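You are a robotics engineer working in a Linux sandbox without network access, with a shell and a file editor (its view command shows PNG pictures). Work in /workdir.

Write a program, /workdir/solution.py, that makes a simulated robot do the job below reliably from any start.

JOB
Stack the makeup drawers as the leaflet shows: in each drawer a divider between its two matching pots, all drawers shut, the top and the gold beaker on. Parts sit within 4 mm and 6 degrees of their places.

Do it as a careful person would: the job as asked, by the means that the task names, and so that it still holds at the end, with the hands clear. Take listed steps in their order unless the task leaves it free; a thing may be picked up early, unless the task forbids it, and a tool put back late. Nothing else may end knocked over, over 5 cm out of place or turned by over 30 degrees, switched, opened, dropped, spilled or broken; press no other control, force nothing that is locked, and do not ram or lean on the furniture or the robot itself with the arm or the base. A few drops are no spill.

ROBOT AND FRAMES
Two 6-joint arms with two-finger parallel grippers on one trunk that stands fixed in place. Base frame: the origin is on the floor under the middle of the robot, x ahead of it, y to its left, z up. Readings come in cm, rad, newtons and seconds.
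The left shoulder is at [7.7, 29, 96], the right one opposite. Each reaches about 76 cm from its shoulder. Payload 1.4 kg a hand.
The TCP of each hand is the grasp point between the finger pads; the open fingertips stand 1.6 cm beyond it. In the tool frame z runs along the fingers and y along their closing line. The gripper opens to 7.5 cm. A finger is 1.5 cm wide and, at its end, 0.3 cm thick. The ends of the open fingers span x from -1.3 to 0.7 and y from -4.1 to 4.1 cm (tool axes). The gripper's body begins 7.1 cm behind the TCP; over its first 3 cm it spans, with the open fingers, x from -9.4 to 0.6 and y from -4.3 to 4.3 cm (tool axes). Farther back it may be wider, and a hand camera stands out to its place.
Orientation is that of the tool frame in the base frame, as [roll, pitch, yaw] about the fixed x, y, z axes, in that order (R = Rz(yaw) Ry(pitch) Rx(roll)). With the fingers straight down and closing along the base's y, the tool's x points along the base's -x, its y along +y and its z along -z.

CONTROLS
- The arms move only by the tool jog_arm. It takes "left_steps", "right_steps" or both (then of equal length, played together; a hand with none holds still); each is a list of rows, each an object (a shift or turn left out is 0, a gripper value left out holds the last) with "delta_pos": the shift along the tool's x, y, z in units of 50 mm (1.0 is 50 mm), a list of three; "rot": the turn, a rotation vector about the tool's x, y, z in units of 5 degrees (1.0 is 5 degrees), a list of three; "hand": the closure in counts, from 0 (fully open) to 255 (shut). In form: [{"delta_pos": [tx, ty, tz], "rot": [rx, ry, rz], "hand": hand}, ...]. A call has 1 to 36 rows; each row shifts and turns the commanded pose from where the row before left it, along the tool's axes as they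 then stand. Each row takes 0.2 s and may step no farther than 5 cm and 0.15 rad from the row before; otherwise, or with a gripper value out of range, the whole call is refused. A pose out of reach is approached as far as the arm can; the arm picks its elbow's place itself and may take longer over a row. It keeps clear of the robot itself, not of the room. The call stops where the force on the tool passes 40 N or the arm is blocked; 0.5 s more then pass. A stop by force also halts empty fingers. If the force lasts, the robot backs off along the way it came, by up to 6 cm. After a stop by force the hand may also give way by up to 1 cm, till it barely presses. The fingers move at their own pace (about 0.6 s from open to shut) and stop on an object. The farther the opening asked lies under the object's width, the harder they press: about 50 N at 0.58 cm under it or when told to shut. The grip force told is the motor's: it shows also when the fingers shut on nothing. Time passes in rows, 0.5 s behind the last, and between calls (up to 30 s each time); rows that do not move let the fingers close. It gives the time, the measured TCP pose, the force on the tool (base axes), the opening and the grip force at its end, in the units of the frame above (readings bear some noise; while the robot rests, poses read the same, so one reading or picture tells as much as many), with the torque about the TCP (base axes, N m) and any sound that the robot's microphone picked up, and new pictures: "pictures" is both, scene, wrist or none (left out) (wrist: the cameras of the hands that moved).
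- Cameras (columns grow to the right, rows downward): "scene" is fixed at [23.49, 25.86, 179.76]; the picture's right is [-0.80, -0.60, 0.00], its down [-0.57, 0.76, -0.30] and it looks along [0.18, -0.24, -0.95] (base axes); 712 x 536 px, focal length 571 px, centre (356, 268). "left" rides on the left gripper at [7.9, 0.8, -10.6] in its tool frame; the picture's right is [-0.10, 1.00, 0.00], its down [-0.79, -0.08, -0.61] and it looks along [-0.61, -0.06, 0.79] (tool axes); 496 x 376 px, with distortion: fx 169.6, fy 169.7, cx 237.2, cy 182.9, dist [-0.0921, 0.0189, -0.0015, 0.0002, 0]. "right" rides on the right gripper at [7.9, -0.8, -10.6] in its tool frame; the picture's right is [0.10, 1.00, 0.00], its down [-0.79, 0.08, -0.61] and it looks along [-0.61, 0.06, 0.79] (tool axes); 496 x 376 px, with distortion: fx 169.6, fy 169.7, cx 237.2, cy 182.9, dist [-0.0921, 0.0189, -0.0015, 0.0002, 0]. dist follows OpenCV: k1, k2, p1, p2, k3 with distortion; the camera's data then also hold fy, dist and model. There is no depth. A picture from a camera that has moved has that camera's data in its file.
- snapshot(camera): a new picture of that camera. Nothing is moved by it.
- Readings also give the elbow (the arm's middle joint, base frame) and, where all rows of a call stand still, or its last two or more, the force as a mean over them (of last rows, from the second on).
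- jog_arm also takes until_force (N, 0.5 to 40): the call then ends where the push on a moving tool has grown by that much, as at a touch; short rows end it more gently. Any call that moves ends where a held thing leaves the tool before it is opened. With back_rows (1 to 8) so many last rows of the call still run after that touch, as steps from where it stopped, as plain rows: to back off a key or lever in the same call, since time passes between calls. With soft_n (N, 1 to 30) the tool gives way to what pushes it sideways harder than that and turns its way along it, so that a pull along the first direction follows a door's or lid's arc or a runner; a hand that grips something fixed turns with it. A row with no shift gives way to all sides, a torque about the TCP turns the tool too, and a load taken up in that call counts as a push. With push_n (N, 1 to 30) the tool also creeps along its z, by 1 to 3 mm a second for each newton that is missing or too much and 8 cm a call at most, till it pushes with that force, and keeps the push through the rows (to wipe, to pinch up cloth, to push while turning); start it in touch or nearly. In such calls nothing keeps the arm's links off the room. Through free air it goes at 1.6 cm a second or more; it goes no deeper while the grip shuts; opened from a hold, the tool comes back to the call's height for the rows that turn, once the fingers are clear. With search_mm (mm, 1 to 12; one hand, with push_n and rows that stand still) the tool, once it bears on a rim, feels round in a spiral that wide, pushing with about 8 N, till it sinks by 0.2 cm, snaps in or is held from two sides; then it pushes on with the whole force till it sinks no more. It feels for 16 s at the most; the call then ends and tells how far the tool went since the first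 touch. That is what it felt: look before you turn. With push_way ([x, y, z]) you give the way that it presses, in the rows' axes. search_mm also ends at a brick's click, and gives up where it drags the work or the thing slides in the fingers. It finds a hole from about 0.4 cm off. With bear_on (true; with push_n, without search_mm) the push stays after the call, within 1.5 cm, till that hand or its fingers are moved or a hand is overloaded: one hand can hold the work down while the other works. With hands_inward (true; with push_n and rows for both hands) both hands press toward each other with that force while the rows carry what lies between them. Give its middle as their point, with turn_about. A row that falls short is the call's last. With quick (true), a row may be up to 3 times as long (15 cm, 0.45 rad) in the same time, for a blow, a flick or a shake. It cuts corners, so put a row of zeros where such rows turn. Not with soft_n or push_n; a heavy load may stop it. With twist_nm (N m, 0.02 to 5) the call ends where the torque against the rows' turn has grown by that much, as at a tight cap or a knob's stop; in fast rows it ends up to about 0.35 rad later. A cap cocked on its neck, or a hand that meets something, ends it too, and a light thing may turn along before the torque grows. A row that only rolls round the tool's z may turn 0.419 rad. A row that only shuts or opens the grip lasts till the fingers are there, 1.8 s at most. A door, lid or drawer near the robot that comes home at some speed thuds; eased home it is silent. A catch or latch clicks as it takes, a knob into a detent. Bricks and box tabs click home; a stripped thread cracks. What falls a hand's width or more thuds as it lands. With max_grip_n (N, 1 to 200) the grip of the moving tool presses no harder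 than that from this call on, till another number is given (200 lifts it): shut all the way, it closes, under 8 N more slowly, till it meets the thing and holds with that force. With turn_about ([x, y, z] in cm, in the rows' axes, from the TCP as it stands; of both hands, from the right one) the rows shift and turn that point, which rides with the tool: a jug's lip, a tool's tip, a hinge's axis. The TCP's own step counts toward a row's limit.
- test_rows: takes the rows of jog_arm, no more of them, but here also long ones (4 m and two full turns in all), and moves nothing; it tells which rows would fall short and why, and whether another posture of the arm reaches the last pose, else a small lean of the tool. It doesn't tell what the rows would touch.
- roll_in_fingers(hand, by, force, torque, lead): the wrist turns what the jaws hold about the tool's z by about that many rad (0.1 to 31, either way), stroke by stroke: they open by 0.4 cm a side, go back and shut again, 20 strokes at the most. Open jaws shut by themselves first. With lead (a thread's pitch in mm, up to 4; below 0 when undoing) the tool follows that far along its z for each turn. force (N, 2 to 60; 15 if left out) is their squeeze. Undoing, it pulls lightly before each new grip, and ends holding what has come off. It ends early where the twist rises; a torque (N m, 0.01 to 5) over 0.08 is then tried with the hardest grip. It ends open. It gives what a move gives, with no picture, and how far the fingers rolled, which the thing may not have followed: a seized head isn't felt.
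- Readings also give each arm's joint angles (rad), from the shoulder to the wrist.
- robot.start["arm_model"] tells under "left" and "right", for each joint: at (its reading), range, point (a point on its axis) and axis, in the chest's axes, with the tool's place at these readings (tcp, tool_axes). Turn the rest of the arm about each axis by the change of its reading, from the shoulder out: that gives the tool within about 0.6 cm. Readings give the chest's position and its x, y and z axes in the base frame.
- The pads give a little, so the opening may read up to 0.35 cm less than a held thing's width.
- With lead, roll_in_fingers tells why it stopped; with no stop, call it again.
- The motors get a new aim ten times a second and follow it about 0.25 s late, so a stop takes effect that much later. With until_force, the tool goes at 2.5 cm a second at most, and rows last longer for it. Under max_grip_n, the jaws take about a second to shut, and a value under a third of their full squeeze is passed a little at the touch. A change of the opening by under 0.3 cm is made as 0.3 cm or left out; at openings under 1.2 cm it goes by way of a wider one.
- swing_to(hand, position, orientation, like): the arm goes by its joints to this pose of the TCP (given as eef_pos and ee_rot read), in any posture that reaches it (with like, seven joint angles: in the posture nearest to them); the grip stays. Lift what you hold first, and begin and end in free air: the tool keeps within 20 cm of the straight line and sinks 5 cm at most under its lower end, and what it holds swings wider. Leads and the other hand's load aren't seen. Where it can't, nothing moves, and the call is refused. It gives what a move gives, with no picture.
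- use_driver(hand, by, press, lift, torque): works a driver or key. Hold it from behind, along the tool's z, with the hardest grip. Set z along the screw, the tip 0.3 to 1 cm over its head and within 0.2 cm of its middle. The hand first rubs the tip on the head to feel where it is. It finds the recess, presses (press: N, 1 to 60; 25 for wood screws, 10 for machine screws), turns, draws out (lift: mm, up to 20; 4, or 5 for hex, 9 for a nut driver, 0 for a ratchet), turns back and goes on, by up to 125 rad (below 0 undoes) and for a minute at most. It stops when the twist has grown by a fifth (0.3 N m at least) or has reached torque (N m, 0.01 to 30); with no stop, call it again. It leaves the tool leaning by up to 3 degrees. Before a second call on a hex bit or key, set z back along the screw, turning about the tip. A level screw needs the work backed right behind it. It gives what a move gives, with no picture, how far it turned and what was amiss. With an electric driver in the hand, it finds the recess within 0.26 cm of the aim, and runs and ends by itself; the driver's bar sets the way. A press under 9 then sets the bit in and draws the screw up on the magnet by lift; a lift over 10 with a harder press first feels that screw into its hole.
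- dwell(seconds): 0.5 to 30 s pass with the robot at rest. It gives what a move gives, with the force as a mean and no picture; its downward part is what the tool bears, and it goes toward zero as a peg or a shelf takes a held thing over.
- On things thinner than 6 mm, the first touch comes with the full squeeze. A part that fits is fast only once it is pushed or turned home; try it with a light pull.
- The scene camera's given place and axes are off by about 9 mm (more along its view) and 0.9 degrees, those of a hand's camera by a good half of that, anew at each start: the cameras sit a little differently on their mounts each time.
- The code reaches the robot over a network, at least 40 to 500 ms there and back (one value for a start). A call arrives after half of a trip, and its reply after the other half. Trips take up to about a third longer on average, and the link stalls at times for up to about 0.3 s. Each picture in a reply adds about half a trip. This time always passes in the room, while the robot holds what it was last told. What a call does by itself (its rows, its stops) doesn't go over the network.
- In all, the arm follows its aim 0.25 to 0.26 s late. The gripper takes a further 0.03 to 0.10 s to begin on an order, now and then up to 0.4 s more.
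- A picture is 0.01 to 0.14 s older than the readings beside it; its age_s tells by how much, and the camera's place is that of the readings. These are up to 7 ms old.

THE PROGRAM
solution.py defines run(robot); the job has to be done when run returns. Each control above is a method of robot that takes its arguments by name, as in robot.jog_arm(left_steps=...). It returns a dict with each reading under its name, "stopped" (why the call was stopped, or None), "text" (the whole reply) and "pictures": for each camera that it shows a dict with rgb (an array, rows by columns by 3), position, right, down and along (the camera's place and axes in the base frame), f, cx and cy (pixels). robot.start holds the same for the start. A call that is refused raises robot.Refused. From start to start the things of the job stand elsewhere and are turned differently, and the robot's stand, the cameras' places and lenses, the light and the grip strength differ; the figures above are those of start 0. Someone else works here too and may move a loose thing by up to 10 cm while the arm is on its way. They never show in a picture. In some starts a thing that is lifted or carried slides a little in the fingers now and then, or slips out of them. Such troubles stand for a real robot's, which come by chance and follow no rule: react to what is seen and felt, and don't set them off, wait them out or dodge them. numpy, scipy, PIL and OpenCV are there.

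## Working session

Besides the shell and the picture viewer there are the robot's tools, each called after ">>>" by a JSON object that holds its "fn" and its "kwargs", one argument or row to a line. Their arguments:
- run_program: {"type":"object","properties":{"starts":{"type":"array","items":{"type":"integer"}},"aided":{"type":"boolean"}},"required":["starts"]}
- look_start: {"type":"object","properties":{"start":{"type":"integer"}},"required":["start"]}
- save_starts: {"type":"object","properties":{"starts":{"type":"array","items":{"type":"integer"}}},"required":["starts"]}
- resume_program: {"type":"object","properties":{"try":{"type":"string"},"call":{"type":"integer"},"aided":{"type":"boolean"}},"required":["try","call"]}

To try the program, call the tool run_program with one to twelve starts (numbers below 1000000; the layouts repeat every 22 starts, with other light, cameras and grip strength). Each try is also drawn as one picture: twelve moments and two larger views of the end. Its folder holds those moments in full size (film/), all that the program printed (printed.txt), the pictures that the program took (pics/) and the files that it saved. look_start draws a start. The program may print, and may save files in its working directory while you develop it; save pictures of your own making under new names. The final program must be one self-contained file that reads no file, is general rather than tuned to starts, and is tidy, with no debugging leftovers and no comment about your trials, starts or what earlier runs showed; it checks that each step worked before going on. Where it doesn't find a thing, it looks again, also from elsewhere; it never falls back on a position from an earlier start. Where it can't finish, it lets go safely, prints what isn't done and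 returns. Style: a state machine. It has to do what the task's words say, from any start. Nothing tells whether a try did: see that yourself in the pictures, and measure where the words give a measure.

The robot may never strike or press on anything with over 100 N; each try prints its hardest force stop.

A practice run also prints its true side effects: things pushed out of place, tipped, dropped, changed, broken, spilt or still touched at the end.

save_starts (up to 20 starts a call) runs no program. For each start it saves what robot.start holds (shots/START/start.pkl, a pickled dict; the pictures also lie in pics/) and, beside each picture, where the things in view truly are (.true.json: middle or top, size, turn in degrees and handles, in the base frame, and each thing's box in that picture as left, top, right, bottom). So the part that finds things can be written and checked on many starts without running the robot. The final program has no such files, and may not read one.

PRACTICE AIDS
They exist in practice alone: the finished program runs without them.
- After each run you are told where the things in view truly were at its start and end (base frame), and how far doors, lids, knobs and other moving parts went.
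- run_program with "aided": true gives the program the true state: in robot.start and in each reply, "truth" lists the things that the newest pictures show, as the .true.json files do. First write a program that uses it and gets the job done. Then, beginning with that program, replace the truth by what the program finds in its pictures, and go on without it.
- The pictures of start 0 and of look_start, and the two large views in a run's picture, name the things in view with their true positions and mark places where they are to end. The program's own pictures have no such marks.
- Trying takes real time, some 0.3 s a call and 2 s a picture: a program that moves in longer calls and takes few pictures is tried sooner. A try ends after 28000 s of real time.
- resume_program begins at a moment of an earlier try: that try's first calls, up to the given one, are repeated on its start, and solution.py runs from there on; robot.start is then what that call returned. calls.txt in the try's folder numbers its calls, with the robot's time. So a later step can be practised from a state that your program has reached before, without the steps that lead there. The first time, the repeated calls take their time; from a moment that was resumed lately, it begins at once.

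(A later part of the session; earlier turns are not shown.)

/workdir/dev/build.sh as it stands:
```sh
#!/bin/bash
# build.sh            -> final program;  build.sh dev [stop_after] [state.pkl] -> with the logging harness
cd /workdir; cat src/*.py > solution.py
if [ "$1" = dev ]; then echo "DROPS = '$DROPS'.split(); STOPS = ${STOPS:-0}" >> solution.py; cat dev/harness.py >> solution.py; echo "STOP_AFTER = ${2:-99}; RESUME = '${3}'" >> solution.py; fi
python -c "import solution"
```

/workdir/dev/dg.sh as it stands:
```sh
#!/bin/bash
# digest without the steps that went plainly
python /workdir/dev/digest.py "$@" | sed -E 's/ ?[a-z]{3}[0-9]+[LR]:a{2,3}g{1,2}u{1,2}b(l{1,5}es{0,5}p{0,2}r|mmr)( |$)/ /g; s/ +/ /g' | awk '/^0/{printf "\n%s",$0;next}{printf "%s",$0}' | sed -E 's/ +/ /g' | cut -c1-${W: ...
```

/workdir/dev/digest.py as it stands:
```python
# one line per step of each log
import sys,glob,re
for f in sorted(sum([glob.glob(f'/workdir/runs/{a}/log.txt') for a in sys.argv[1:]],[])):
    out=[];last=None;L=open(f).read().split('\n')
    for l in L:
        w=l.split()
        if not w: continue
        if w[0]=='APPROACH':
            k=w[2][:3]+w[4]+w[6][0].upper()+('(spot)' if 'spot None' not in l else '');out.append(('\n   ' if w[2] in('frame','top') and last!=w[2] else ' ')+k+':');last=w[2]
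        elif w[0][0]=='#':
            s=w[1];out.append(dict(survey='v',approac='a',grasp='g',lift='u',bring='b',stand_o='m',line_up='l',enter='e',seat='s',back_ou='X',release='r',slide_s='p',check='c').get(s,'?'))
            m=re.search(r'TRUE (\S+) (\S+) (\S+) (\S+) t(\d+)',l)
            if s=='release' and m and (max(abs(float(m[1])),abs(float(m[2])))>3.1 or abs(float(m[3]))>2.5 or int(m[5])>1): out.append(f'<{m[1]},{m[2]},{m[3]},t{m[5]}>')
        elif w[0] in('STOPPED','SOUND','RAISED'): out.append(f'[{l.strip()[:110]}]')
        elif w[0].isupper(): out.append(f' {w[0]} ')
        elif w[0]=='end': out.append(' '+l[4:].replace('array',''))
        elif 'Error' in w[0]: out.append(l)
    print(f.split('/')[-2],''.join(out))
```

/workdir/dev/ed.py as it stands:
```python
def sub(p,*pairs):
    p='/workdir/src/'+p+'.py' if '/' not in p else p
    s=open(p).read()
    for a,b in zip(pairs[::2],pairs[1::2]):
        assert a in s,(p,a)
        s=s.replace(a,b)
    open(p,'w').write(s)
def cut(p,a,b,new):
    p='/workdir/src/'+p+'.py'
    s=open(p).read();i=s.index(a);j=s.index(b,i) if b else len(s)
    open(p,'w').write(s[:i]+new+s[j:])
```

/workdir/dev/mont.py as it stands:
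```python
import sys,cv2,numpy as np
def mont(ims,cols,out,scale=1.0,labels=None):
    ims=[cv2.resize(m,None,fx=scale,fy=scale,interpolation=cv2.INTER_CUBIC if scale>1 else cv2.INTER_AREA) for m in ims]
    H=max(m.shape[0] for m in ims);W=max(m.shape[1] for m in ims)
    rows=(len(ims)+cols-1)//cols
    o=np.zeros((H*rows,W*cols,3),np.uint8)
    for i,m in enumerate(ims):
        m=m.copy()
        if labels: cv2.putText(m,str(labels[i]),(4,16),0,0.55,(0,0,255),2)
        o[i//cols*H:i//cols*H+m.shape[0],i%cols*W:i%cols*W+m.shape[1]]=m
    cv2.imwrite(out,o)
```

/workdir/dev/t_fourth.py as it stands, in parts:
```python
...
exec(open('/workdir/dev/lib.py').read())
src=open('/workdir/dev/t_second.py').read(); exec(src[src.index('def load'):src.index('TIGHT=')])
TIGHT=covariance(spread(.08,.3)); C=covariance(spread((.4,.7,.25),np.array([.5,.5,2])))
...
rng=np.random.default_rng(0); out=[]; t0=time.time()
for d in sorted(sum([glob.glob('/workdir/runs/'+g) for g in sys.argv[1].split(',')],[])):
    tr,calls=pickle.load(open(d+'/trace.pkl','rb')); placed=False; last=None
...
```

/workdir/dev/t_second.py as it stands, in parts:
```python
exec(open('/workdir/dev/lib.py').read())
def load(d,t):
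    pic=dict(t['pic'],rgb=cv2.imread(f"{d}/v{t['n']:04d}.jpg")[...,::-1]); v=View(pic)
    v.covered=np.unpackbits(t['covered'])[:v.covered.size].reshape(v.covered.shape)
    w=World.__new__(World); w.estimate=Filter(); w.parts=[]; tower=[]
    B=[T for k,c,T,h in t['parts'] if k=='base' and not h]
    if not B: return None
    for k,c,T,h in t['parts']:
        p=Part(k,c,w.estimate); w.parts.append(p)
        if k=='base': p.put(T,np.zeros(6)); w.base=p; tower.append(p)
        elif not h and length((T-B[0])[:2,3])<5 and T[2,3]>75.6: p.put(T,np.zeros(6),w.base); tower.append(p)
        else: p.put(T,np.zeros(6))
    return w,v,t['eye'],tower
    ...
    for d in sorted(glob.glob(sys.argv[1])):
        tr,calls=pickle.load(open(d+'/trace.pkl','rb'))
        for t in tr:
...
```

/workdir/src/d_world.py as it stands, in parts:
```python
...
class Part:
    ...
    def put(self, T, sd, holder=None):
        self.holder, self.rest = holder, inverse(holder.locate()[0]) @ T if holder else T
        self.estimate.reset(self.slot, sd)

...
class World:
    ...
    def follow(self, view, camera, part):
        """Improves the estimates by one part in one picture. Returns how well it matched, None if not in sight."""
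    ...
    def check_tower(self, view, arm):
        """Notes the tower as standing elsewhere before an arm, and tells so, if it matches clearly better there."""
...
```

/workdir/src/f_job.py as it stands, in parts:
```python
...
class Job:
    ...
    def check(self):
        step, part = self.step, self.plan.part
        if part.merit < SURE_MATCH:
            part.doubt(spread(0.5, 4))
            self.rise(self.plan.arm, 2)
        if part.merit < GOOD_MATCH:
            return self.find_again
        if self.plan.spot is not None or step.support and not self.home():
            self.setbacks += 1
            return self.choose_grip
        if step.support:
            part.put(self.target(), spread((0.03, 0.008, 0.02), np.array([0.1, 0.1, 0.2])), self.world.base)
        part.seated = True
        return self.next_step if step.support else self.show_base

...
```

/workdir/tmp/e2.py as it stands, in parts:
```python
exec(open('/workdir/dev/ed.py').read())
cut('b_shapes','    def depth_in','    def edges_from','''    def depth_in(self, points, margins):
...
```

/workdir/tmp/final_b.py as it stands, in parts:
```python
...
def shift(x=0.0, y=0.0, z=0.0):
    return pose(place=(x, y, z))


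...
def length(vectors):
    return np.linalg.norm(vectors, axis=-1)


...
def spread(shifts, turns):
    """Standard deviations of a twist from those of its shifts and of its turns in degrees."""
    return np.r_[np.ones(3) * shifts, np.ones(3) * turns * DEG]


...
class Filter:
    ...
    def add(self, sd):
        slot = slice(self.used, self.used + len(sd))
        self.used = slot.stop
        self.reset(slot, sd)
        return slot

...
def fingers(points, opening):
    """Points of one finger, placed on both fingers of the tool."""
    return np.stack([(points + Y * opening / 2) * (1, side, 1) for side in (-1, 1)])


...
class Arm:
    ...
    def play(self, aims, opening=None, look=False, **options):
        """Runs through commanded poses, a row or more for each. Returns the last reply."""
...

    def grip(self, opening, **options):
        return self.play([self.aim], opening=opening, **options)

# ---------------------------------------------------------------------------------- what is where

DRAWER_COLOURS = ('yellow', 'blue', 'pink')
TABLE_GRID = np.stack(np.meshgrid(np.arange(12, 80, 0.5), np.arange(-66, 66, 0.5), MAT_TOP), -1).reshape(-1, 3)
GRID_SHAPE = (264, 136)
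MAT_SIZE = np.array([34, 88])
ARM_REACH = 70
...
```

>>> {"fn": "run_program", "kwargs": {
  "starts": [4412,213],
  "aided": true
}}

```text
start 4412: the program ran to its end; ended at 237 s after 56 calls; force stops 0; side effects: none; picture: runs/042_start4412/film.png
truly, at the start (base frame, cm): drawer tower base middle [65.5, -7.5, 78.1], turned -96.0 degrees; makeup drawer middle [53.0, 29.5, 76.6], turned -88.0 degrees; drawer divider middle [59.0, -22.8, 76.7], turned -88.0 degrees; face balm pot middle [41.2, -23.3, 76.1], turned 47.0 degrees; face balm pot middle [50.3, -29.1, 76.1], turned -88.0 degrees; stacking frame middle [68.3, 10.6, 77.5], turned 90.0 degrees; makeup drawer middle [54.4, 12.1, 76.6], turned -88.0 degrees; drawer divider middle [59.2, -26.8, 76.7], turned -88.0 degrees; eye shadow pot middle [43.5, -36.3, 76.1], turned -88.0 degrees; eye shadow pot middle [48.1, -22.3, 76.1], turned 52.0 degrees; stacking frame middle [39.8, 14.0, 77.5], turned 30.0 degrees; makeup drawer middle [41.2, 29.1, 76.6], turned -88.0 degrees; drawer divider middle [59.3, -30.8, 76.7], turned -88.0 degrees; lip balm pot middle [43.3, -29.3, 76.1], turned -88.0 degrees; lip balm pot middle [50.5, -36.1, 76.1], turned -88.0 degrees; tower top middle [66.3, 30.0, 76.7], turned -88.0 degrees
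truly, at the end (base frame, cm): drawer tower base middle [45.0, -6.9, 78.1], turned -89.0 degrees; makeup drawer middle [44.0, -7.0, 78.3], turned -89.0 degrees; drawer divider middle [44.7, -7.0, 78.4], turned -89.0 degrees; face balm pot middle [41.2, -23.3, 76.1], turned 47.0 degrees; face balm pot middle [50.3, -29.1, 76.1], turned -88.0 degrees; stacking frame middle [68.3, 10.6, 77.5], turned 90.0 degrees; makeup drawer middle [54.4, 12.1, 76.6], turned -88.0 degrees; drawer divider middle [59.2, -26.5, 76.7], turned -88.0 degrees; eye shadow pot middle [43.5, -36.3, 76.1], turned -88.0 degrees; eye shadow pot middle [48.1, -22.3, 76.1], turned 52.0 degrees; stacking frame middle [39.8, 14.0, 77.5], turned 30.0 degrees; makeup drawer middle [41.2, 29.2, 76.6], turned -88.0 degrees; drawer divider middle [59.3, -30.7, 76.7], turned -88.0 degrees; lip balm pot middle [43.3, -29.3, 76.1], turned -88.0 degrees; lip balm pot middle [50.5, -36.1, 76.1], turned -88.0 degrees; tower top middle [66.3, 30.0, 76.7], turned -88.0 degrees

start 213: the program ran to its end; ended at 334 s after 82 calls; force stops 0; side effects: none; picture: runs/042_start213/film.png
truly, at the start (base frame, cm): drawer tower base middle [66.8, -3.8, 78.1], turned 2.0 degrees; makeup drawer middle [55.1, 29.9, 76.6], turned -90.0 degrees; drawer divider middle [59.1, -22.6, 76.7], turned -90.0 degrees; face balm pot middle [43.1, -21.5, 76.1], turned -90.0 degrees; face balm pot middle [50.1, -28.5, 76.1], turned -90.0 degrees; stacking frame middle [68.3, 12.4, 77.5], turned -90.0 degrees; makeup drawer middle [54.1, 14.0, 76.6], turned -92.0 degrees; drawer divider middle [59.1, -26.6, 76.7], turned -90.0 degrees; eye shadow pot middle [43.0, -35.5, 76.1], turned -90.0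 degrees; eye shadow pot middle [50.1, -21.5, 76.1], turned -90.0 degrees; stacking frame middle [39.8, 9.8, 77.5], turned 71.0 degrees; makeup drawer middle [43.3, 30.0, 76.6], turned -90.0 degrees; drawer divider middle [59.1, -30.6, 76.7], turned -90.0 degrees; lip balm pot middle [41.5, -29.4, 76.1], turned 138.0 degrees; lip balm pot middle [50.0, -35.5, 76.1], turned -90.0 degrees; tower top middle [68.4, 29.9, 76.7], turned -90.0 degrees
truly, at the end (base frame, cm): drawer tower base middle [45.1, -9.0, 78.1], turned -89.0 degrees; makeup drawer middle [44.0, -9.0, 78.3], turned -89.0 degrees; drawer divider middle [44.9, -8.9, 78.4], turned -89.0 degrees; face balm pot middle [43.1, -21.5, 76.1], turned -90.0 degrees; face balm pot middle [50.1, -28.5, 76.1], turned -90.0 degrees; stacking frame middle [68.3, 12.4, 77.5], turned -90.0 degrees; makeup drawer middle [54.1, 14.0, 76.6], turned -92.0 degrees; drawer divider middle [59.1, -26.7, 76.7], turned -90.0 degrees; eye shadow pot middle [43.0, -35.5, 76.1], turned -90.0 degrees; eye shadow pot middle [50.1, -21.5, 76.1], turned -90.0 degrees; stacking frame middle [39.8, 9.8, 77.5], turned 71.0 degrees; makeup drawer middle [43.3, 30.0, 76.6], turned -90.0 degrees; drawer divider middle [59.1, -30.7, 76.7], turned -90.0 degrees; lip balm pot middle [41.5, -29.4, 76.1], turned 138.0 degrees; lip balm pot middle [50.0, -35.5, 76.1], turned -90.0 degrees; tower top middle [68.4, 29.9, 76.7], turned -90.0 degrees
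```

```bash
cd /workdir && python dev/digest.py '042*'; grep -hE "show_ba|bring l|TOWER" runs/042_start*/log.txt | cut -c1-150; n=$(grep show_ba runs/042_start4412/log.txt | sed -E 's/ #([0-9]+).*/\1/'); python dev/show.py 042_start4412 $n z1.3; cp tmp/s.png tmp/s1.png;  n=$(grep show_ba runs/042_start213/log.txt | sed -E 's/ #([0-9]+).*/\1/'); python dev/show.py 042_start213 $n z1.3; python -c "
import cv2,numpy as np
a,b=cv2.imread('/workdir/tmp/s1.png'),cv2.imread('/workdir/tmp/s.png'); cv2.imwrite('/workdir/tmp/s.png',np.hstack([a,b])[:330])"
```

```text
042_start213 vvvvvvvv bas0R(spot):aaaguubmmr bas0R:aaguubmm[RAISED a row fell short] RECOVER ? bas0R: SWING aaguubmmr? dra2L:aagubllespr div2R:aagubllleesr cpu 42 site (([ 45., -10.]), -90)
042_start4412 vvvvvvvvvv bas0R:aaguubmmr? dra2L:aagubllespr div2R:aagubleesr cpu 31 site (([45., -8.]), -90)
 #54 show_ba l w7.49 Fz0 off0.1 P@g 1.2 -0.6 0.4/-0.0 -0.1 0.2 | ba*60 po30
 #60 bring l w0.26 Fz1 off-0.9 P@g -2.8 -3.3 88.6/-0.3 0.3 0.1 hand 1.1 0.3 -0.5/-0.5 -0.1 0.0 TRUE -2.3 -3.8 88.5 -0 t1 | dr*47 ba52
 #30 show_ba l w7.50 Fz2 off0.1 P@g -1.1 0.1 0.4/0.0 -0.1 1.0 | ba*37
 #36 bring l w0.25 Fz0 off-0.5 P@g -0.4 -5.0 92.0/-0.1 -0.5 0.1 hand 0.5 -0.2 0.1/-0.2 -0.0 -0.4 TRUE -1.3 -5.8 90.5 -0 t0 | dr*45 ba59
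```

View /workdir/tmp/s.png

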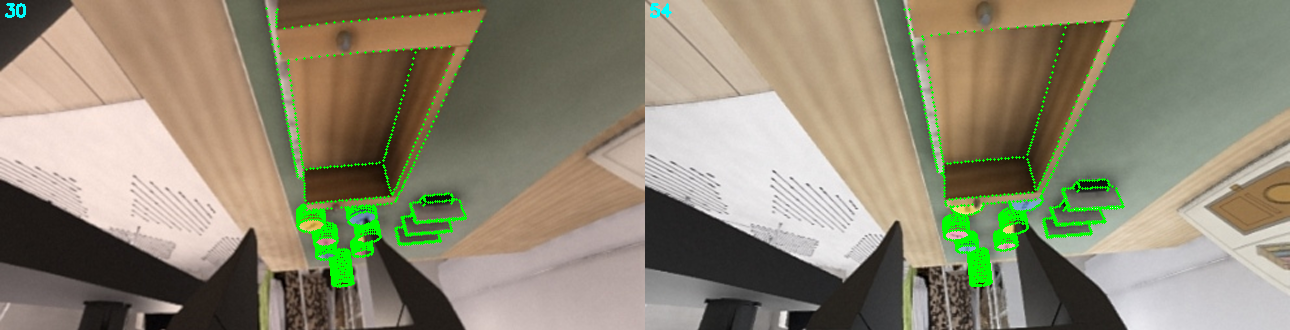

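```bash
cd /workdir && cat > dev/t_show.py <<'E'
# injected base errors at the show_base look
exec(open('/workdir/dev/lib.py').read())
src=open('/workdir/dev/t_second.py').read(); exec(src[src.index('def load'):src.index('TIGHT=')])
rng=np.random.default_rng(1)
for d in sorted(glob.glob('/workdir/runs/'+sys.argv[1])):
    tr,calls=pickle.load(open(d+'/trace.pkl','rb'))
    for t in tr:
        if t['tag']!='show_base': continue
        res=[]
        for k in range(int(sys.argv[2])):
            w,v,eye,tower=load(d,t); v.random=np.random.default_rng(k); b=w.base; b.seated=True; rest=b.rest
            class A: foot_slot=w.estimate.add(np.zeros(6))
            A.camera=lambda: (eye,np.zeros((6,320)))
            a=rng.choice([0,np.pi,rng.uniform(0,6.28)]); b.put(rest@shift(*rng.uniform(.9,1.6)*np.r_[np.cos(a),np.sin(a)],rng.normal()*.3),spread((.55,.6,.37),np.array([.5,.5,1])))
            m=w.follow(v,A.camera,b); e0=length((b.pose-rest)[:2,3]); 
            if w.check_tower(v,A): m=w.follow(v,A.camera,b)
            res.append((e0,length((b.pose-rest)[:2,3]),m or 0))
        r=np.array(res); print(d[-12:],t['n'],'wrong after follow %.2f, after check %.2f'%((r[:,0]>.45).mean(),(r[:,1]>.45).mean()),'merit ok %.2f'%np.median(r[r[:,1]<.45,2]),'bad',r[r[:,1]>.45][:4,1:].round(2).tolist())
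E
python dev/t_show.py '042*' 40
```

```text
042_start213 54 wrong after follow 0.05, after check 0.03 merit ok 0.59 bad [[1.41, 0.41]]
42_start4412 30 wrong after follow 0.17, after check 0.00 merit ok 0.45 bad []
```

```bash
cd /workdir && grep -n -B6 -A14 "RAISED" runs/042_start213/log.txt | cut -c1-170; python - <<'E'
import pickle
tr,calls=pickle.load(open('/workdir/runs/042_start213/trace.pkl','rb'))
for n,name,k,r in calls:
    if 'out of reach' in r.get('text',''): print(n,len(k.get('right_steps',[])),r['text'][:500]); print(r['right_joint angles'])
E
```

```text
23- #32 grasp r w2.78 Fz1 off0.4 T@g 0.9 0.3 1.1/-0.1 -0.1 0.1 | ba*52
24- #34 lift r w1.18 Fz-6 off-2.7 P@g -18.5 87.8 7.4/-4.3 2.0 91.2 hand 0.4 0.4 1.0/0.1 -0.4 -0.2 | ba*53
25- #35 lift r w1.18 Fz-8 off-2.8 P@g -14.9 81.7 24.6/-5.8 2.5 90.8 hand 0.5 0.4 1.1/0.1 -0.5 -0.3 | ba*51
26- #36 bring r w1.18 Fz-4 off-1.4 P@g -10.8 0.4 20.1/-0.5 2.5 0.9 hand 0.5 0.4 1.1/0.1 -0.1 -0.2 | ba*50
27- #37 stand_o r w1.18 Fz-5 off-1.6 P@g -3.1 0.4 7.5/-0.1 0.7 -0.1 | ba*50
28- #38 stand_o r w1.18 Fz-2 off-0.8 P@g -3.3 1.2 1.2/0.3 0.4 -0.0 | ba*50 po35
29:   RAISED a row fell short
30-RECOVER 
31- #40 recover r w2.27 Fz-0 off0.4 P@g -3.2 1.0 0.2/0.1 -0.1 0.3 | ba*62
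32-APPROACH wood base at 0 cm right at [45.1  -9.68 74.82] lean 0 yaw -90 grip [ 6.5  -1.1   4.62] tilt 10 cost 1.5 spot None
33-   SWING [-0.05  0.05 -0.06] dt 3.0
34- #42 approac r w2.78 Fz-1 off-0.1 T@g -0.5 0.0 57.6/0.3 0.1 -0.1 | ba*56
35- #43 approac r w2.78 Fz1 off0.2 T@g 0.3 -1.3 30.9/-0.4 -0.1 0.2 | ba*58 di31 di34
36- #44 grasp r w2.78 Fz1 off0.4 T@g -0.2 0.0 0.1/-0.3 -0.1 0.2 | ba*58 di14 di25
37- #46 lift r w1.18 Fz-7 off-1.9 P@g 6.2 -11.5 16.8/-2.5 -2.5 0.1 hand 0.0 -0.2 -1.4/0.2 -0.2 -0.1 | ba*60 di24 di31 di23
38- #47 lift r w1.18 Fz-7 off-2.1 P@g 9.0 -12.8 28.2/-2.7 -3.3 0.5 hand 0.1 -0.3 -1.4/0.2 -0.1 -0.1 | ba*60 di28 di27 di26
39- #48 bring r w1.18 Fz-6 off-1.4 P@g 3.0 -4.7 16.3/-1.0 -1.1 0.2 hand 0.0 -0.3 -1.5/0.2 -0.1 -0.1 | ba*61 di34 di31
40- #49 stand_o r w1.18 Fz-5 off-1.4 P@g -0.5 -1.8 8.4/-0.5 -0.0 0.2 | ba*61 di18 di24
41- #50 stand_o r w1.18 Fz-2 off-0.7 P@g 1.3 -0.8 0.7/0.1 -0.2 0.1 | ba*60 di25
42- #52 release r w2.27 Fz-1 off-0.4 P@g 1.2 -0.7 0.3/0.1 -0.2 0.2 | ba*58
43- #54 show_ba l w7.49 Fz0 off0.1 P@g 1.2 -0.6 0.4/-0.0 -0.1 0.2 | ba*60 po30
39 1 t: 179.3
left_eef_pos: [19.97, 37.96, 96.21]
left_ee_rot: [3.1, 0.169, -2.718]
left_contact_force: [-0.4, -0.3, -0.4]
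left_mean force: [-0.48, -0.3, 0.07]
left_ft_torque: [0.02, 0.0, 0.01]
left_width: 7.49
left_gripper_force: 0.0
left_joint angles: [-0.469, -0.426, 0.0, 2.215, 1.182, 1.606, -0.044]
left_elbow: [-1.88, 26.0, 120.0]
right_eef_pos: [44.56, -2.22, 79.64]
right_ee_rot: [3.128, 0.327, -3.116]
right_contact_force: [-4.0, -3.7, 0.0]
right_mean force: [1.29, 1.45, -0.58]
right_ft_torque:
[0.634, 0.819, 0.0, 1.405, 0.639, 1.744, 0.581]
```

```bash
cd /workdir && python - <<'E'
import pickle,glob,re,collections
tr,calls=pickle.load(open('/workdir/runs/042_start213/trace.pkl','rb'))
for n,name,k,r in calls:
    if 'out of reach' in r.get('text',''): print(n,k); print([l for l in r['text'].split('\n') if 'reach' in l])
    if n in (38,39): print(r['right_eef_pos'],r['right_ee_rot'])
import numpy as np
c=collections.Counter()
for d in sorted(glob.glob('/workdir/runs/0[234][0-9]_start*/trace.pkl')):
    if d[14:17]<'024': continue
    tr,calls=pickle.load(open(d,'rb'))
    for n,name,k,r in calls:
        if 'out of reach' in r.get('text',''): print(d[14:-10],n,len([v for a,v in k.items() if 'steps' in a][0]),[l[:230] for l in r['text'].split('\n') if 'reach' in l])
E
```

```text
[44.62, -2.25, 79.72] [3.13, 0.33, -3.115]
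39 {'right_steps': [{'delta_pos': [0.0, 0.0, 0.0], 'rot': [0.0, 0.0, 0.0], 'hand': 177}]}
["right hand out of reach, approached as far as the arm can: row 1 (row 1: the arm can't take that pose from this posture; short by 0.0 cm and 0.052 rad)"]
[44.56, -2.22, 79.64] [3.128, 0.327, -3.116]
024_start183 8 28 ["left hand out of reach, approached as far as the arm can: row 25 (row 25: the arm would meet the robot's body; short by 0.5 cm and 0.0 rad)"]
030_start207 218 1 ["right hand out of reach, approached as far as the arm can: row 1 (row 1: the arm can't take that pose from this posture; short by 0.0 cm and 0.052 rad)"]
030_start207 222 11 ["right hand out of reach, approached as far as the arm can: row 9 (row 9: the arm would meet the robot's body; short by 0.4 cm and 0.017 rad)"]
032_start209 190 24 ["right hand out of reach, approached as far as the arm can: row 15 (row 15: the arm can't take that pose from this posture; short by 0.9 cm and 0.017 rad)"]
038_start224 11 15 ["left hand out of reach, approached as far as the arm can: row 8 (row 8: the arm would meet the robot's body; short by 0.3 cm and 0.017 rad)"]
042_start213 39 1 ["right hand out of reach, approached as far as the arm can: row 1 (row 1: the arm can't take that pose from this posture; short by 0.0 cm and 0.052 rad)"]
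```

```bash
cd /workdir && cat > /tmp/e.py <<'E'
exec(open('/workdir/dev/ed.py').read())
sub('c_arm','''    def grip(self, opening, **options):
        return self.play([self.aim], opening=opening, **options)
''','''    def grip(self, opening, **options):
        """Moves only the fingers. A stop may halt them on their way, so the order is then given once more."""
        for _ in range(2):
            try:
                self.play([self.aim], opening=opening, **options)
                return
            except Stopped:
                continue
''')
sub('/workdir/dev/digest.py',"check='c')","check='c',show_ba='')")
E
python /tmp/e.py; grep -n "\.grip(" src/*.py; awk 'length>120' src/*.py; dev/build.sh dev && echo built
```

```text
src/f_job.py:264:        arm.grip(0, max_grip_n=self.plan.squeeze)
src/f_job.py:266:            arm.grip(self.planner.opening(part, self.plan.width))
src/f_job.py:395:        arm.grip(self.plan.width + 1.1)
src/f_job.py:474:        arm.grip(self.plan.width + 1.1)
built
```

>>> {"fn": "run_program", "kwargs": {
  "starts": [4412,228,229,230,231,232,233,234,235,236],
  "aided": true
}}

```text
start 4412: the program ran to its end; ended at 895 s after 268 calls; force stops 0; side effects: none; picture: runs/043_start4412/film.png
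truly, at the start (base frame, cm): drawer tower base middle [65.5, -7.5, 78.1], turned -96.0 degrees; makeup drawer middle [53.0, 29.5, 76.6], turned -88.0 degrees; drawer divider middle [59.0, -22.8, 76.7], turned -88.0 degrees; face balm pot middle [41.2, -23.3, 76.1], turned 47.0 degrees; face balm pot middle [50.3, -29.1, 76.1], turned -88.0 degrees; stacking frame middle [68.3, 10.6, 77.5], turned 90.0 degrees; makeup drawer middle [54.4, 12.1, 76.6], turned -88.0 degrees; drawer divider middle [59.2, -26.8, 76.7], turned -88.0 degrees; eye shadow pot middle [43.5, -36.3, 76.1], turned -88.0 degrees; eye shadow pot middle [48.1, -22.3, 76.1], turned 52.0 degrees; stacking frame middle [39.8, 14.0, 77.5], turned 30.0 degrees; makeup drawer middle [41.2, 29.1, 76.6], turned -88.0 degrees; drawer divider middle [59.3, -30.8, 76.7], turned -88.0 degrees; lip balm pot middle [43.3, -29.3, 76.1], turned -88.0 degrees; lip balm pot middle [50.5, -36.1, 76.1], turned -88.0 degrees; tower top middle [66.3, 30.0, 76.7], turned -88.0 degrees
truly, at the end (base frame, cm): drawer tower base middle [44.9, -6.8, 78.1], turned -87.0 degrees; makeup drawer middle [43.8, -6.8, 78.3], turned -87.0 degrees; drawer divider middle [44.7, -6.8, 78.4], turned -87.0 degrees; stacking frame middle [44.9, -6.7, 87.9], turned -88.0 degrees; makeup drawer middle [43.9, -6.7, 82.9], turned -88.0 degrees; drawer divider middle [44.7, -6.7, 87.6], turned -88.0 degrees; eye shadow pot middle [44.8, -9.6, 82.8], turned 60.0 degrees; eye shadow pot middle [44.6, -3.7, 82.8], turned 127.0 degrees; stacking frame middle [44.9, -6.7, 83.3], turned -88.0 degrees; makeup drawer middle [43.9, -6.8, 87.5], turned -88.0 degrees; drawer divider middle [44.7, -6.6, 83.0], turned -87.0 degrees; lip balm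 pot middle [44.5, -3.9, 87.4], turned 5.0 degrees; lip balm pot middle [44.7, -9.6, 87.4], turned -43.0 degrees; tower top middle [45.0, -6.8, 91.7], turned -88.0 degrees; brush beaker middle [44.9, -3.5, 93.9], turned 96.0 degrees

start 228: the program ran to its end; ended at 935 s after 261 calls; force stops 0; side effects: none; picture: runs/043_start228/film.png
truly, at the start (base frame, cm): drawer tower base middle [58.4, -4.7, 78.1], turned 113.0 degrees; makeup drawer middle [50.7, 35.5, 76.6], turned -90.0 degrees; drawer divider middle [55.0, -17.0, 76.7], turned -90.0 degrees; face balm pot middle [39.0, -16.0, 76.1], turned -90.0 degrees; face balm pot middle [44.7, -23.8, 76.1], turned 171.0 degrees; stacking frame middle [64.0, 18.0, 77.5], turned -90.0 degrees; makeup drawer middle [51.5, 18.0, 76.6], turned -90.0 degrees; drawer divider middle [55.0, -21.0, 76.7], turned -90.0 degrees; eye shadow pot middle [39.0, -30.0, 76.1], turned -90.0 degrees; eye shadow pot middle [46.0, -16.0, 76.1], turned -90.0 degrees; stacking frame middle [33.3, 14.6, 77.4], turned 167.0 degrees; makeup drawer middle [37.3, 32.3, 76.6], turned -40.0 degrees; drawer divider middle [55.0, -25.0, 76.7], turned -90.0 degrees; lip balm pot middle [39.0, -23.0, 76.1], turned -90.0 degrees; lip balm pot middle [46.0, -30.0, 76.1], turned -90.0 degrees; tower top middle [64.0, 35.5, 76.7], turned -90.0 degrees
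truly, at the end (base frame, cm): drawer tower base middle [42.0, -2.3, 78.1], turned -89.0 degrees; makeup drawer middle [40.9, -2.3, 78.3], turned -90.0 degrees; stacking frame middle [42.0, -2.2, 87.9], turned -89.0 degrees; makeup drawer middle [40.9, -2.3, 82.9], turned -89.0 degrees; drawer divider middle [41.7, -2.3, 83.0], turned -89.0 degrees; eye shadow pot middle [41.8, -5.2, 82.8], turned -8.0 degrees; stacking frame middle [42.0, -2.2, 83.3], turned -89.0 degrees; makeup drawer middle [40.9, -2.2, 87.5], turned -89.0 degrees; drawer divider middle [41.7, -2.3, 78.4], turned -90.0 degrees; lip balm pot middle [41.7, 0.8, 87.4], turned -17.0 degrees; lip balm pot middle [41.7, -5.2, 87.4], turned 16.0 degrees; tower top middle [42.0, -2.2, 91.7], turned -89.0 degrees; brush beaker middle [42.0, 1.0, 93.9], turned -80.0 degrees; divider holder middle [55.0, -21.0, 75.4], turned -90.0 degrees

start 229: the program ran to its end; ended at 1055 s after 285 calls; force stops 0; side effects: none; picture: runs/043_start229/film.png
truly, at the start (base frame, cm): drawer tower base middle [59.1, -3.7, 78.1], turned -125.0 degrees; makeup drawer middle [51.7, 35.8, 76.6], turned -90.0 degrees; drawer divider middle [55.7, -16.7, 76.7], turned -90.0 degrees; face balm pot middle [39.7, -15.6, 76.1], turned -90.0 degrees; face balm pot middle [46.7, -22.7, 76.1], turned -90.0 degrees; stacking frame middle [64.9, 18.2, 77.5], turned -90.0 degrees; makeup drawer middle [52.4, 18.3, 76.6], turned -90.0 degrees; drawer divider middle [55.7, -20.7, 76.7], turned -90.0 degrees; eye shadow pot middle [39.6, -29.6, 76.1], turned -90.0 degrees; eye shadow pot middle [48.5, -16.9, 76.1], turned 1.0 degrees; stacking frame middle [33.8, 14.0, 77.3], turned -91.0 degrees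; makeup drawer middle [39.9, 35.9, 76.6], turned -90.0 degrees; drawer divider middle [55.7, -24.7, 76.7], turned -90.0 degrees; lip balm pot middle [41.3, -21.4, 76.1], turned -169.0 degrees; lip balm pot middle [46.6, -29.7, 76.1], turned -90.0 degrees; tower top middle [65.0, 35.7, 76.7], turned -90.0 degrees
truly, at the end (base frame, cm): drawer tower base middle [47.0, -1.4, 78.1], turned -104.0 degrees; makeup drawer middle [45.9, -1.2, 78.3], turned -104.0 degrees; drawer divider middle [46.8, -1.4, 87.6], turned -105.0 degrees; stacking frame middle [47.0, -1.4, 87.9], turned -105.0 degrees; makeup drawer middle [45.9, -1.2, 82.9], turned -104.0 degrees; drawer divider middle [46.7, -1.4, 83.0], turned -105.0 degrees; stacking frame middle [47.0, -1.4, 83.3], turned -104.0 degrees; makeup drawer middle [46.0, -1.2, 87.5], turned -105.0 degrees; tower top middle [47.1, -1.4, 91.7], turned -105.0 degrees; brush beaker middle [47.9, 1.7, 93.9], turned -63.0 degrees; divider holder middle [55.7, -20.7, 75.4], turned -90.0 degrees

start 230: the program ran to its end; ended at 913 s after 280 calls; force stops 0; side effects: none; picture: runs/043_start230/film.png
truly, at the start (base frame, cm): drawer tower base middle [50.9, -14.5, 78.1], turned 87.0 degrees; makeup drawer middle [50.3, 24.6, 76.6], turned -89.0 degrees; drawer divider middle [55.4, -27.8, 76.7], turned -89.0 degrees; face balm pot middle [39.6, -25.2, 76.1], turned -143.0 degrees; face balm pot middle [46.4, -33.9, 76.1], turned -89.0 degrees; stacking frame middle [65.0, 7.6, 77.5], turned 112.0 degrees; makeup drawer middle [51.4, 7.1, 76.6], turned -89.0 degrees; drawer divider middle [55.4, -31.8, 76.7], turned -89.0 degrees; eye shadow pot middle [39.5, -41.0, 76.1], turned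 -89.0 degrees; eye shadow pot middle [46.3, -26.9, 76.1], turned -89.0 degrees; stacking frame middle [34.3, 9.8, 77.5], turned -16.0 degrees; makeup drawer middle [38.4, 22.5, 76.6], turned -180.0 degrees; drawer divider middle [55.5, -35.8, 76.7], turned -89.0 degrees; lip balm pot middle [39.4, -34.0, 76.1], turned -89.0 degrees; lip balm pot middle [46.5, -40.9, 76.1], turned -89.0 degrees; tower top middle [63.6, 24.8, 76.7], turned -89.0 degrees
truly, at the end (base frame, cm): drawer tower base middle [44.5, -10.9, 78.1], turned -165.0 degrees; makeup drawer middle [44.3, -9.9, 78.3], turned -164.0 degrees; stacking frame middle [44.6, -10.9, 87.9], turned -164.0 degrees; makeup drawer middle [44.3, -9.8, 82.9], turned -164.0 degrees; stacking frame middle [44.6, -10.9, 83.3], turned -164.0 degrees; makeup drawer middle [44.3, -9.9, 87.5], turned -164.0 degrees; lip balm pot middle [41.8, -11.5, 87.4], turned -61.0 degrees; lip balm pot middle [47.4, -9.8, 87.4], turned -60.0 degrees; tower top middle [44.6, -10.9, 91.7], turned -164.0 degrees; brush beaker middle [47.9, -10.1, 93.9], turned -37.0 degrees; divider holder middle [55.4, -31.8, 75.4], turned -89.0 degrees; red t-shirt middle [60.3, 46.4, 78.4], its own corners (two of the hem, then the upper outer ends) [[61.0, 37.0, 74.3], [58.4, 47.4, 74.2], [73.1, 38.3, 75.2], [54.3, 39.5, 74.1]], the middle of its top edge [63.4, 57.4, 74.5], 12% lying open; green felt board middle [51.6, -11.9, 74.4], turned -89.0 degrees

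start 231: the program ran to its end; ended at 884 s after 263 calls; force stops 0; side effects: none; picture: runs/043_start231/film.png
truly, at the start (base frame, cm): drawer tower base middle [33.4, 8.1, 78.0], turned 132.0 degrees; makeup drawer middle [51.2, 46.1, 76.6], turned -91.0 degrees; drawer divider middle [54.7, -6.4, 76.7], turned -91.0 degrees; face balm pot middle [38.7, -5.2, 76.1], turned -91.0 degrees; face balm pot middle [46.0, -13.0, 76.1], turned 138.0 degrees; stacking frame middle [64.2, 28.4, 77.5], turned -91.0 degrees; makeup drawer middle [51.4, 24.6, 76.6], turned 174.0 degrees; drawer divider middle [54.6, -10.4, 76.7], turned -91.0 degrees; eye shadow pot middle [38.5, -19.2, 76.1], turned -91.0 degrees; eye shadow pot middle [45.7, -5.3, 76.1], turned -91.0 degrees; stacking frame middle [39.2, 28.8, 77.5], turned -91.0 degrees; makeup drawer middle [39.4, 46.3, 76.6], turned -91.0 degrees; drawer divider middle [54.6, -14.4, 76.7], turned -91.0 degrees; lip balm pot middle [38.6, -12.2, 76.1], turned -91.0 degrees; lip balm pot middle [45.5, -19.3, 76.1], turned -91.0 degrees; tower top middle [64.5, 45.9, 76.7], turned -91.0 degrees
truly, at the end (base frame, cm): drawer tower base middle [43.0, 7.2, 78.1], turned -180.0 degrees; makeup drawer middle [43.0, 8.2, 78.3], turned -180.0 degrees; stacking frame middle [43.0, 7.1, 87.9], turned -179.0 degrees; makeup drawer middle [43.1, 8.2, 82.9], turned -179.0 degrees; stacking frame middle [43.0, 7.2, 83.3], turned -179.0 degrees; makeup drawer middle [43.0, 8.2, 87.5], turned -179.0 degrees; tower top middle [43.0, 7.1, 91.7], turned -179.0 degrees; brush beaker middle [46.4, 7.2, 93.9], turned 65.0 degrees

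start 232: the program ran to its end; ended at 1019 s after 279 calls; force stops 0; side effects: none; picture: runs/043_start232/film.png
truly, at the start (base frame, cm): drawer tower base middle [65.5, -7.5, 78.1], turned -96.0 degrees; makeup drawer middle [53.0, 29.5, 76.6], turned -88.0 degrees; drawer divider middle [59.0, -22.8, 76.7], turned -88.0 degrees; face balm pot middle [41.2, -23.3, 76.1], turned 47.0 degrees; face balm pot middle [50.3, -29.1, 76.1], turned -88.0 degrees; stacking frame middle [68.3, 10.6, 77.5], turned 90.0 degrees; makeup drawer middle [54.4, 12.1, 76.6], turned -88.0 degrees; drawer divider middle [59.2, -26.8, 76.7], turned -88.0 degrees; eye shadow pot middle [43.5, -36.3, 76.1], turned -88.0 degrees; eye shadow pot middle [48.1, -22.3, 76.1], turned 52.0 degrees; stacking frame middle [39.8, 14.0, 77.5], turned 30.0 degrees; makeup drawer middle [41.2, 29.1, 76.6], turned -88.0 degrees; drawer divider middle [59.3, -30.8, 76.7], turned -88.0 degrees; lip balm pot middle [43.3, -29.3, 76.1], turned -88.0 degrees; lip balm pot middle [50.5, -36.1, 76.1], turned -88.0 degrees; tower top middle [66.3, 30.0, 76.7], turned -88.0 degrees
truly, at the end (base frame, cm): drawer tower base middle [45.0, -5.8, 78.1], turned -89.0 degrees; makeup drawer middle [43.7, -5.7, 78.3], turned -89.0 degrees; drawer divider middle [44.7, -5.6, 83.0], turned -89.0 degrees; face balm pot middle [44.8, -8.6, 78.2], turned -3.0 degrees; stacking frame middle [45.0, -5.8, 87.9], turned -90.0 degrees; makeup drawer middle [43.8, -5.7, 82.9], turned -89.0 degrees; drawer divider middle [44.8, -5.8, 87.6], turned -90.0 degrees; eye shadow pot middle [44.7, -8.5, 82.8], turned 53.0 degrees; eye shadow pot middle [44.6, -2.7, 82.8], turned 134.0 degrees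; stacking frame middle [45.0, -5.7, 83.3], turned -89.0 degrees; makeup drawer middle [44.0, -5.9, 87.5], turned -90.0 degrees; drawer divider middle [44.6, -5.7, 78.4], turned -89.0 degrees; lip balm pot middle [44.8, -3.0, 87.4], turned 1.0 degrees; lip balm pot middle [44.8, -8.7, 87.4], turned -34.0 degrees; tower top middle [45.1, -5.8, 91.7], turned -90.0 degrees; brush beaker middle [45.1, -2.5, 93.9], turned 82.0 degrees

start 233: the program ran to its end; ended at 884 s after 268 calls; force stops 0; side effects: none; picture: runs/043_start233/film.png
truly, at the start (base frame, cm): drawer tower base middle [62.6, -1.0, 78.1], turned 162.0 degrees; makeup drawer middle [50.7, 35.5, 76.6], turned -90.0 degrees; drawer divider middle [55.0, -17.0, 76.7], turned -90.0 degrees; face balm pot middle [37.8, -17.2, 76.1], turned 104.0 degrees; face balm pot middle [46.0, -23.0, 76.1], turned -90.0 degrees; stacking frame middle [64.0, 18.0, 77.5], turned -90.0 degrees; makeup drawer middle [51.5, 18.0, 76.6], turned -90.0 degrees; drawer divider middle [55.0, -21.0, 76.7], turned -90.0 degrees; eye shadow pot middle [39.0, -30.0, 76.1], turned -90.0 degrees; eye shadow pot middle [46.0, -16.0, 76.1], turned -90.0 degrees; stacking frame middle [33.1, 11.0, 77.4], turned 5.0 degrees; makeup drawer middle [38.9, 35.5, 76.6], turned -90.0 degrees; drawer divider middle [55.0, -25.0, 76.7], turned -90.0 degrees; lip balm pot middle [39.0, -23.0, 76.1], turned -90.0 degrees; lip balm pot middle [46.0, -30.0, 76.1], turned -90.0 degrees; tower top middle [64.0, 35.5, 76.7], turned -90.0 degrees
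truly, at the end (base frame, cm): drawer tower base middle [42.1, -4.0, 78.1], turned -90.0 degrees; makeup drawer middle [41.0, -4.1, 78.3], turned -90.0 degrees; drawer divider middle [41.9, -4.2, 87.6], turned -90.0 degrees; stacking frame middle [42.1, -4.1, 87.9], turned -90.0 degrees; makeup drawer middle [41.0, -4.2, 82.9], turned -90.0 degrees; drawer divider middle [41.8, -4.1, 78.4], turned -89.0 degrees; eye shadow pot middle [41.9, -1.2, 82.8], turned -1.0 degrees; eye shadow pot middle [41.9, -6.9, 82.8], turned 56.0 degrees; stacking frame middle [42.1, -4.1, 83.3], turned -90.0 degrees; makeup drawer middle [41.1, -4.2, 87.5], turned -90.0 degrees; drawer divider middle [41.9, -4.2, 83.0], turned -90.0 degrees; lip balm pot middle [41.9, -1.2, 87.4], turned -17.0 degrees; lip balm pot middle [41.9, -7.1, 87.4], turned 17.0 degrees; tower top middle [42.2, -4.2, 91.7], turned -90.0 degrees; brush beaker middle [42.2, -0.8, 93.9], turned -45.0 degrees; divider holder middle [55.0, -21.1, 75.4], turned -90.0 degrees

start 234: the program ran to its end; ended at 1016 s after 318 calls; force stops 0; side effects: none; picture: runs/043_start234/film.png
truly, at the start (base frame, cm): drawer tower base middle [58.8, -1.7, 78.1], turned -102.0 degrees; makeup drawer middle [50.9, 33.1, 76.6], turned -89.0 degrees; drawer divider middle [55.9, -19.3, 76.7], turned -89.0 degrees; face balm pot middle [39.9, -18.5, 76.1], turned -89.0 degrees; face balm pot middle [46.9, -25.4, 76.1], turned -89.0 degrees; stacking frame middle [64.4, 15.8, 77.5], turned -89.0 degrees; makeup drawer middle [51.9, 15.7, 76.6], turned -89.0 degrees; drawer divider middle [55.9, -23.3, 76.7], turned -89.0 degrees; eye shadow pot middle [40.0, -32.5, 76.1], turned -89.0 degrees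; eye shadow pot middle [46.9, -18.4, 76.1], turned -89.0 degrees; stacking frame middle [34.8, 12.6, 77.5], turned -88.0 degrees; makeup drawer middle [39.1, 33.0, 76.6], turned -89.0 degrees; drawer divider middle [56.0, -27.3, 76.7], turned -89.0 degrees; lip balm pot middle [38.3, -26.5, 76.1], turned 150.0 degrees; lip balm pot middle [46.9, -33.5, 76.1], turned 24.0 degrees; tower top middle [64.2, 33.3, 76.7], turned -89.0 degrees
truly, at the end (base frame, cm): drawer tower base middle [46.0, -3.7, 78.1], turned -105.0 degrees; makeup drawer middle [44.9, -3.4, 78.3], turned -105.0 degrees; drawer divider middle [45.9, -3.6, 83.0], turned -105.0 degrees; stacking frame middle [46.1, -3.6, 83.3], turned -105.0 degrees; makeup drawer middle [45.0, -3.4, 82.9], turned -105.0 degrees; drawer divider middle [45.7, -3.5, 78.4], turned -105.0 degrees; stacking frame middle [46.1, -3.6, 87.9], turned -106.0 degrees; makeup drawer middle [45.0, -3.3, 87.5], turned -105.0 degrees; drawer divider middle [45.9, -3.5, 87.6], turned -105.0 degrees; lip balm pot middle [46.6, -0.6, 87.4], turned -145.0 degrees; lip balm pot middle [45.0, -6.5, 87.4], turned 55.0 degrees; tower top middle [46.1, -3.6, 91.7], turned -106.0 degrees; brush beaker middle [47.1, -0.4, 93.9], turned -41.0 degrees; divider holder middle [55.9, -23.1, 75.4], turned -89.0 degrees

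start 235: the program ran to its end; ended at 948 s after 278 calls; force stops 0; side effects: none; picture: runs/043_start235/film.png
truly, at the start (base frame, cm): drawer tower base middle [66.8, -3.8, 78.1], turned 2.0 degrees; makeup drawer middle [55.1, 29.9, 76.6], turned -90.0 degrees; drawer divider middle [59.1, -22.6, 76.7], turned -90.0 degrees; face balm pot middle [43.1, -21.5, 76.1], turned -90.0 degrees; face balm pot middle [50.1, -28.5, 76.1], turned -90.0 degrees; stacking frame middle [68.3, 12.4, 77.5], turned -90.0 degrees; makeup drawer middle [54.1, 14.0, 76.6], turned -92.0 degrees; drawer divider middle [59.1, -26.6, 76.7], turned -90.0 degrees; eye shadow pot middle [43.0, -35.5, 76.1], turned -90.0 degrees; eye shadow pot middle [50.1, -21.5, 76.1], turned -90.0 degrees; stacking frame middle [39.8, 9.8, 77.5], turned 71.0 degrees; makeup drawer middle [43.3, 30.0, 76.6], turned -90.0 degrees; drawer divider middle [59.1, -30.6, 76.7], turned -90.0 degrees; lip balm pot middle [41.5, -29.4, 76.1], turned 138.0 degrees; lip balm pot middle [50.0, -35.5, 76.1], turned -90.0 degrees; tower top middle [68.4, 29.9, 76.7], turned -90.0 degrees
truly, at the end (base frame, cm): drawer tower base middle [45.4, -9.3, 78.1], turned -90.0 degrees; makeup drawer middle [44.4, -9.4, 78.3], turned -90.0 degrees; stacking frame middle [45.4, -9.2, 87.9], turned -90.0 degrees; makeup drawer middle [44.4, -9.2, 82.9], turned -89.0 degrees; drawer divider middle [45.2, -9.2, 83.0], turned -89.0 degrees; eye shadow pot middle [45.1, -6.3, 82.8], turned 15.0 degrees; eye shadow pot middle [45.0, -12.1, 82.8], turned -84.0 degrees; stacking frame middle [45.4, -9.3, 83.3], turned -89.0 degrees; makeup drawer middle [44.4, -9.2, 87.5], turned -90.0 degrees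; drawer divider middle [45.2, -9.2, 87.6], turned -90.0 degrees; lip balm pot middle [45.1, -6.2, 87.4], turned -139.0 degrees; lip balm pot middle [45.3, -12.0, 87.4], turned -6.0 degrees; tower top middle [45.5, -9.2, 91.7], turned -90.0 degrees; brush beaker middle [45.5, -5.9, 93.9], turned -168.0 degrees; divider holder middle [59.1, -26.6, 75.4], turned -90.0 degrees

start 236: the program ran to its end; ended at 836 s after 251 calls; force stops 0; side effects: none; picture: runs/043_start236/film.png
truly, at the start (base frame, cm): drawer tower base middle [56.1, -3.3, 78.1], turned 59.0 degrees; makeup drawer middle [47.4, 35.9, 76.6], turned -91.0 degrees; drawer divider middle [51.2, -16.7, 76.7], turned -91.0 degrees; face balm pot middle [35.3, -15.5, 76.1], turned -91.0 degrees; face balm pot middle [42.2, -22.6, 76.1], turned -91.0 degrees; stacking frame middle [60.1, 15.4, 77.5], turned -92.0 degrees; makeup drawer middle [48.1, 18.4, 76.6], turned -91.0 degrees; drawer divider middle [51.2, -20.7, 76.7], turned -91.0 degrees; eye shadow pot middle [35.1, -29.5, 76.1], turned -91.0 degrees; eye shadow pot middle [42.3, -15.6, 76.1], turned -91.0 degrees; stacking frame middle [33.8, 16.2, 77.5], turned -40.0 degrees; makeup drawer middle [35.6, 36.0, 76.6], turned -91.0 degrees; drawer divider middle [51.2, -24.7, 76.7], turned -91.0 degrees; lip balm pot middle [35.2, -22.5, 76.1], turned -91.0 degrees; lip balm pot middle [42.1, -29.6, 76.1], turned -91.0 degrees; tower top middle [61.9, 34.9, 76.7], turned 111.0 degrees
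truly, at the end (base frame, cm): drawer tower base middle [40.3, -1.2, 78.1], turned 1.0 degrees; makeup drawer middle [40.3, -2.3, 78.3], turned 1.0 degrees; drawer divider middle [40.4, -1.5, 87.6], turned 1.0 degrees; stacking frame middle [40.3, -1.2, 87.9], turned 1.0 degrees; makeup drawer middle [40.3, -2.3, 82.9], turned 1.0 degrees; drawer divider middle [40.2, -1.5, 78.4], turned 1.0 degrees; eye shadow pot middle [43.1, -1.4, 82.8], turned -91.0 degrees; eye shadow pot middle [37.3, -1.6, 82.8], turned -104.0 degrees; stacking frame middle [40.3, -1.2, 83.3], turned 1.0 degrees; makeup drawer middle [40.4, -2.3, 87.5], turned 1.0 degrees; drawer divider middle [40.2, -1.4, 83.0], turned 1.0 degrees; lip balm pot middle [43.3, -1.4, 87.4], turned -137.0 degrees; tower top middle [40.3, -1.2, 91.7], turned 1.0 degrees; brush beaker middle [37.1, -1.3, 93.9], turned 85.0 degrees; divider holder middle [51.3, -20.6, 75.4], turned -90.0 degrees; red t-shirt middle [55.3, 56.4, 78.4], its own corners (two of the hem, then the upper outer ends) [[56.0, 47.0, 74.3], [53.4, 57.4, 74.2], [68.1, 48.3, 75.2], [49.3, 49.5, 74.1]], the middle of its top edge [58.4, 67.4, 74.5], 12% lying open
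```

```bash
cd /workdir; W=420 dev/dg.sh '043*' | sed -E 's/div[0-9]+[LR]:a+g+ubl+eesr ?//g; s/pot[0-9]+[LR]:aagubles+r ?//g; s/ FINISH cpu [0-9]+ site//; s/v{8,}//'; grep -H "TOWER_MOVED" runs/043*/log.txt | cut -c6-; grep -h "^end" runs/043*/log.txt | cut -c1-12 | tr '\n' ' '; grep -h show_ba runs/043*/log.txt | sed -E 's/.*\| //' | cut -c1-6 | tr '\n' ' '
```

```text
043_start228  bas0L(spot):aaaguubmmr fra6R:aagubllllller (([42., -2.]), -90)
043_start229  dra2L:aagub FIND_TOWER ??? SET_ASIDE bmmr fra6L:aagublllleXllllller pot11R:aagggubllessr (([46.5, -2. ]), -105)
043_start230  pot2R:aagubllesssssssssr fra6R:aagubllllller dra6L(spot):aaagubmmr fra10L(spot):aagubmmr (([ 43.5, -12. ]), -165)
043_start231  div2R:aagubleXlleesr fra6L:aagublllleXller fra10L:aagubllllller top15L:a (([42., 8.]), 180)
043_start232  bas0R(spot):aaguubmmr bas0R:aagg FIND_AGAIN ? fra10L(spot):aaguubmmr (([45., -6.]), -90)
043_start233  fra6R:aagubllllleXller dra11R:aagppr bea16R:aagubllllller (([42., -4.]), -90)
043_start234  dra2L:aagub FIND_TOWER ????lleXllleXlleXlleXleX SET_ASIDE bmmr bas0R:a div7R:aagublleXleesr fra10L:aagublllleXllleXlllller (([46.5, -4. ]), -105)
043_start235  bas0R(spot):aaaaguubmmr bas0R:aaguubmm[RAISED a row fell short]r div2R: SWING aaaagubleesr pot2R:aagggubllesssssr pot11R:aagg pot11R:a (([ 45., -10.]), -90)
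043_start236  div7R:aaggg RECOVER ? fra10L(spot):aagubmmr (([40.5, -2. ]), 0)
043_start4412  div2R:aagubleXlleesr fra10L(spot):aagubmmr fra10R:aagubllllller (([45., -8.]), -90)

end cpu 89 s end cpu 95 s end cpu 102  end cpu 86 s end cpu 97 s end cpu 93 s end cpu 110  end cpu 93 s end cpu 87 s end cpu 92 s ba*58 ba*1 ba*37 ba*54 ba*61 ba*51 ba*54  ba*1 f fr25 b fr15 b ba*38  ba*60 
```

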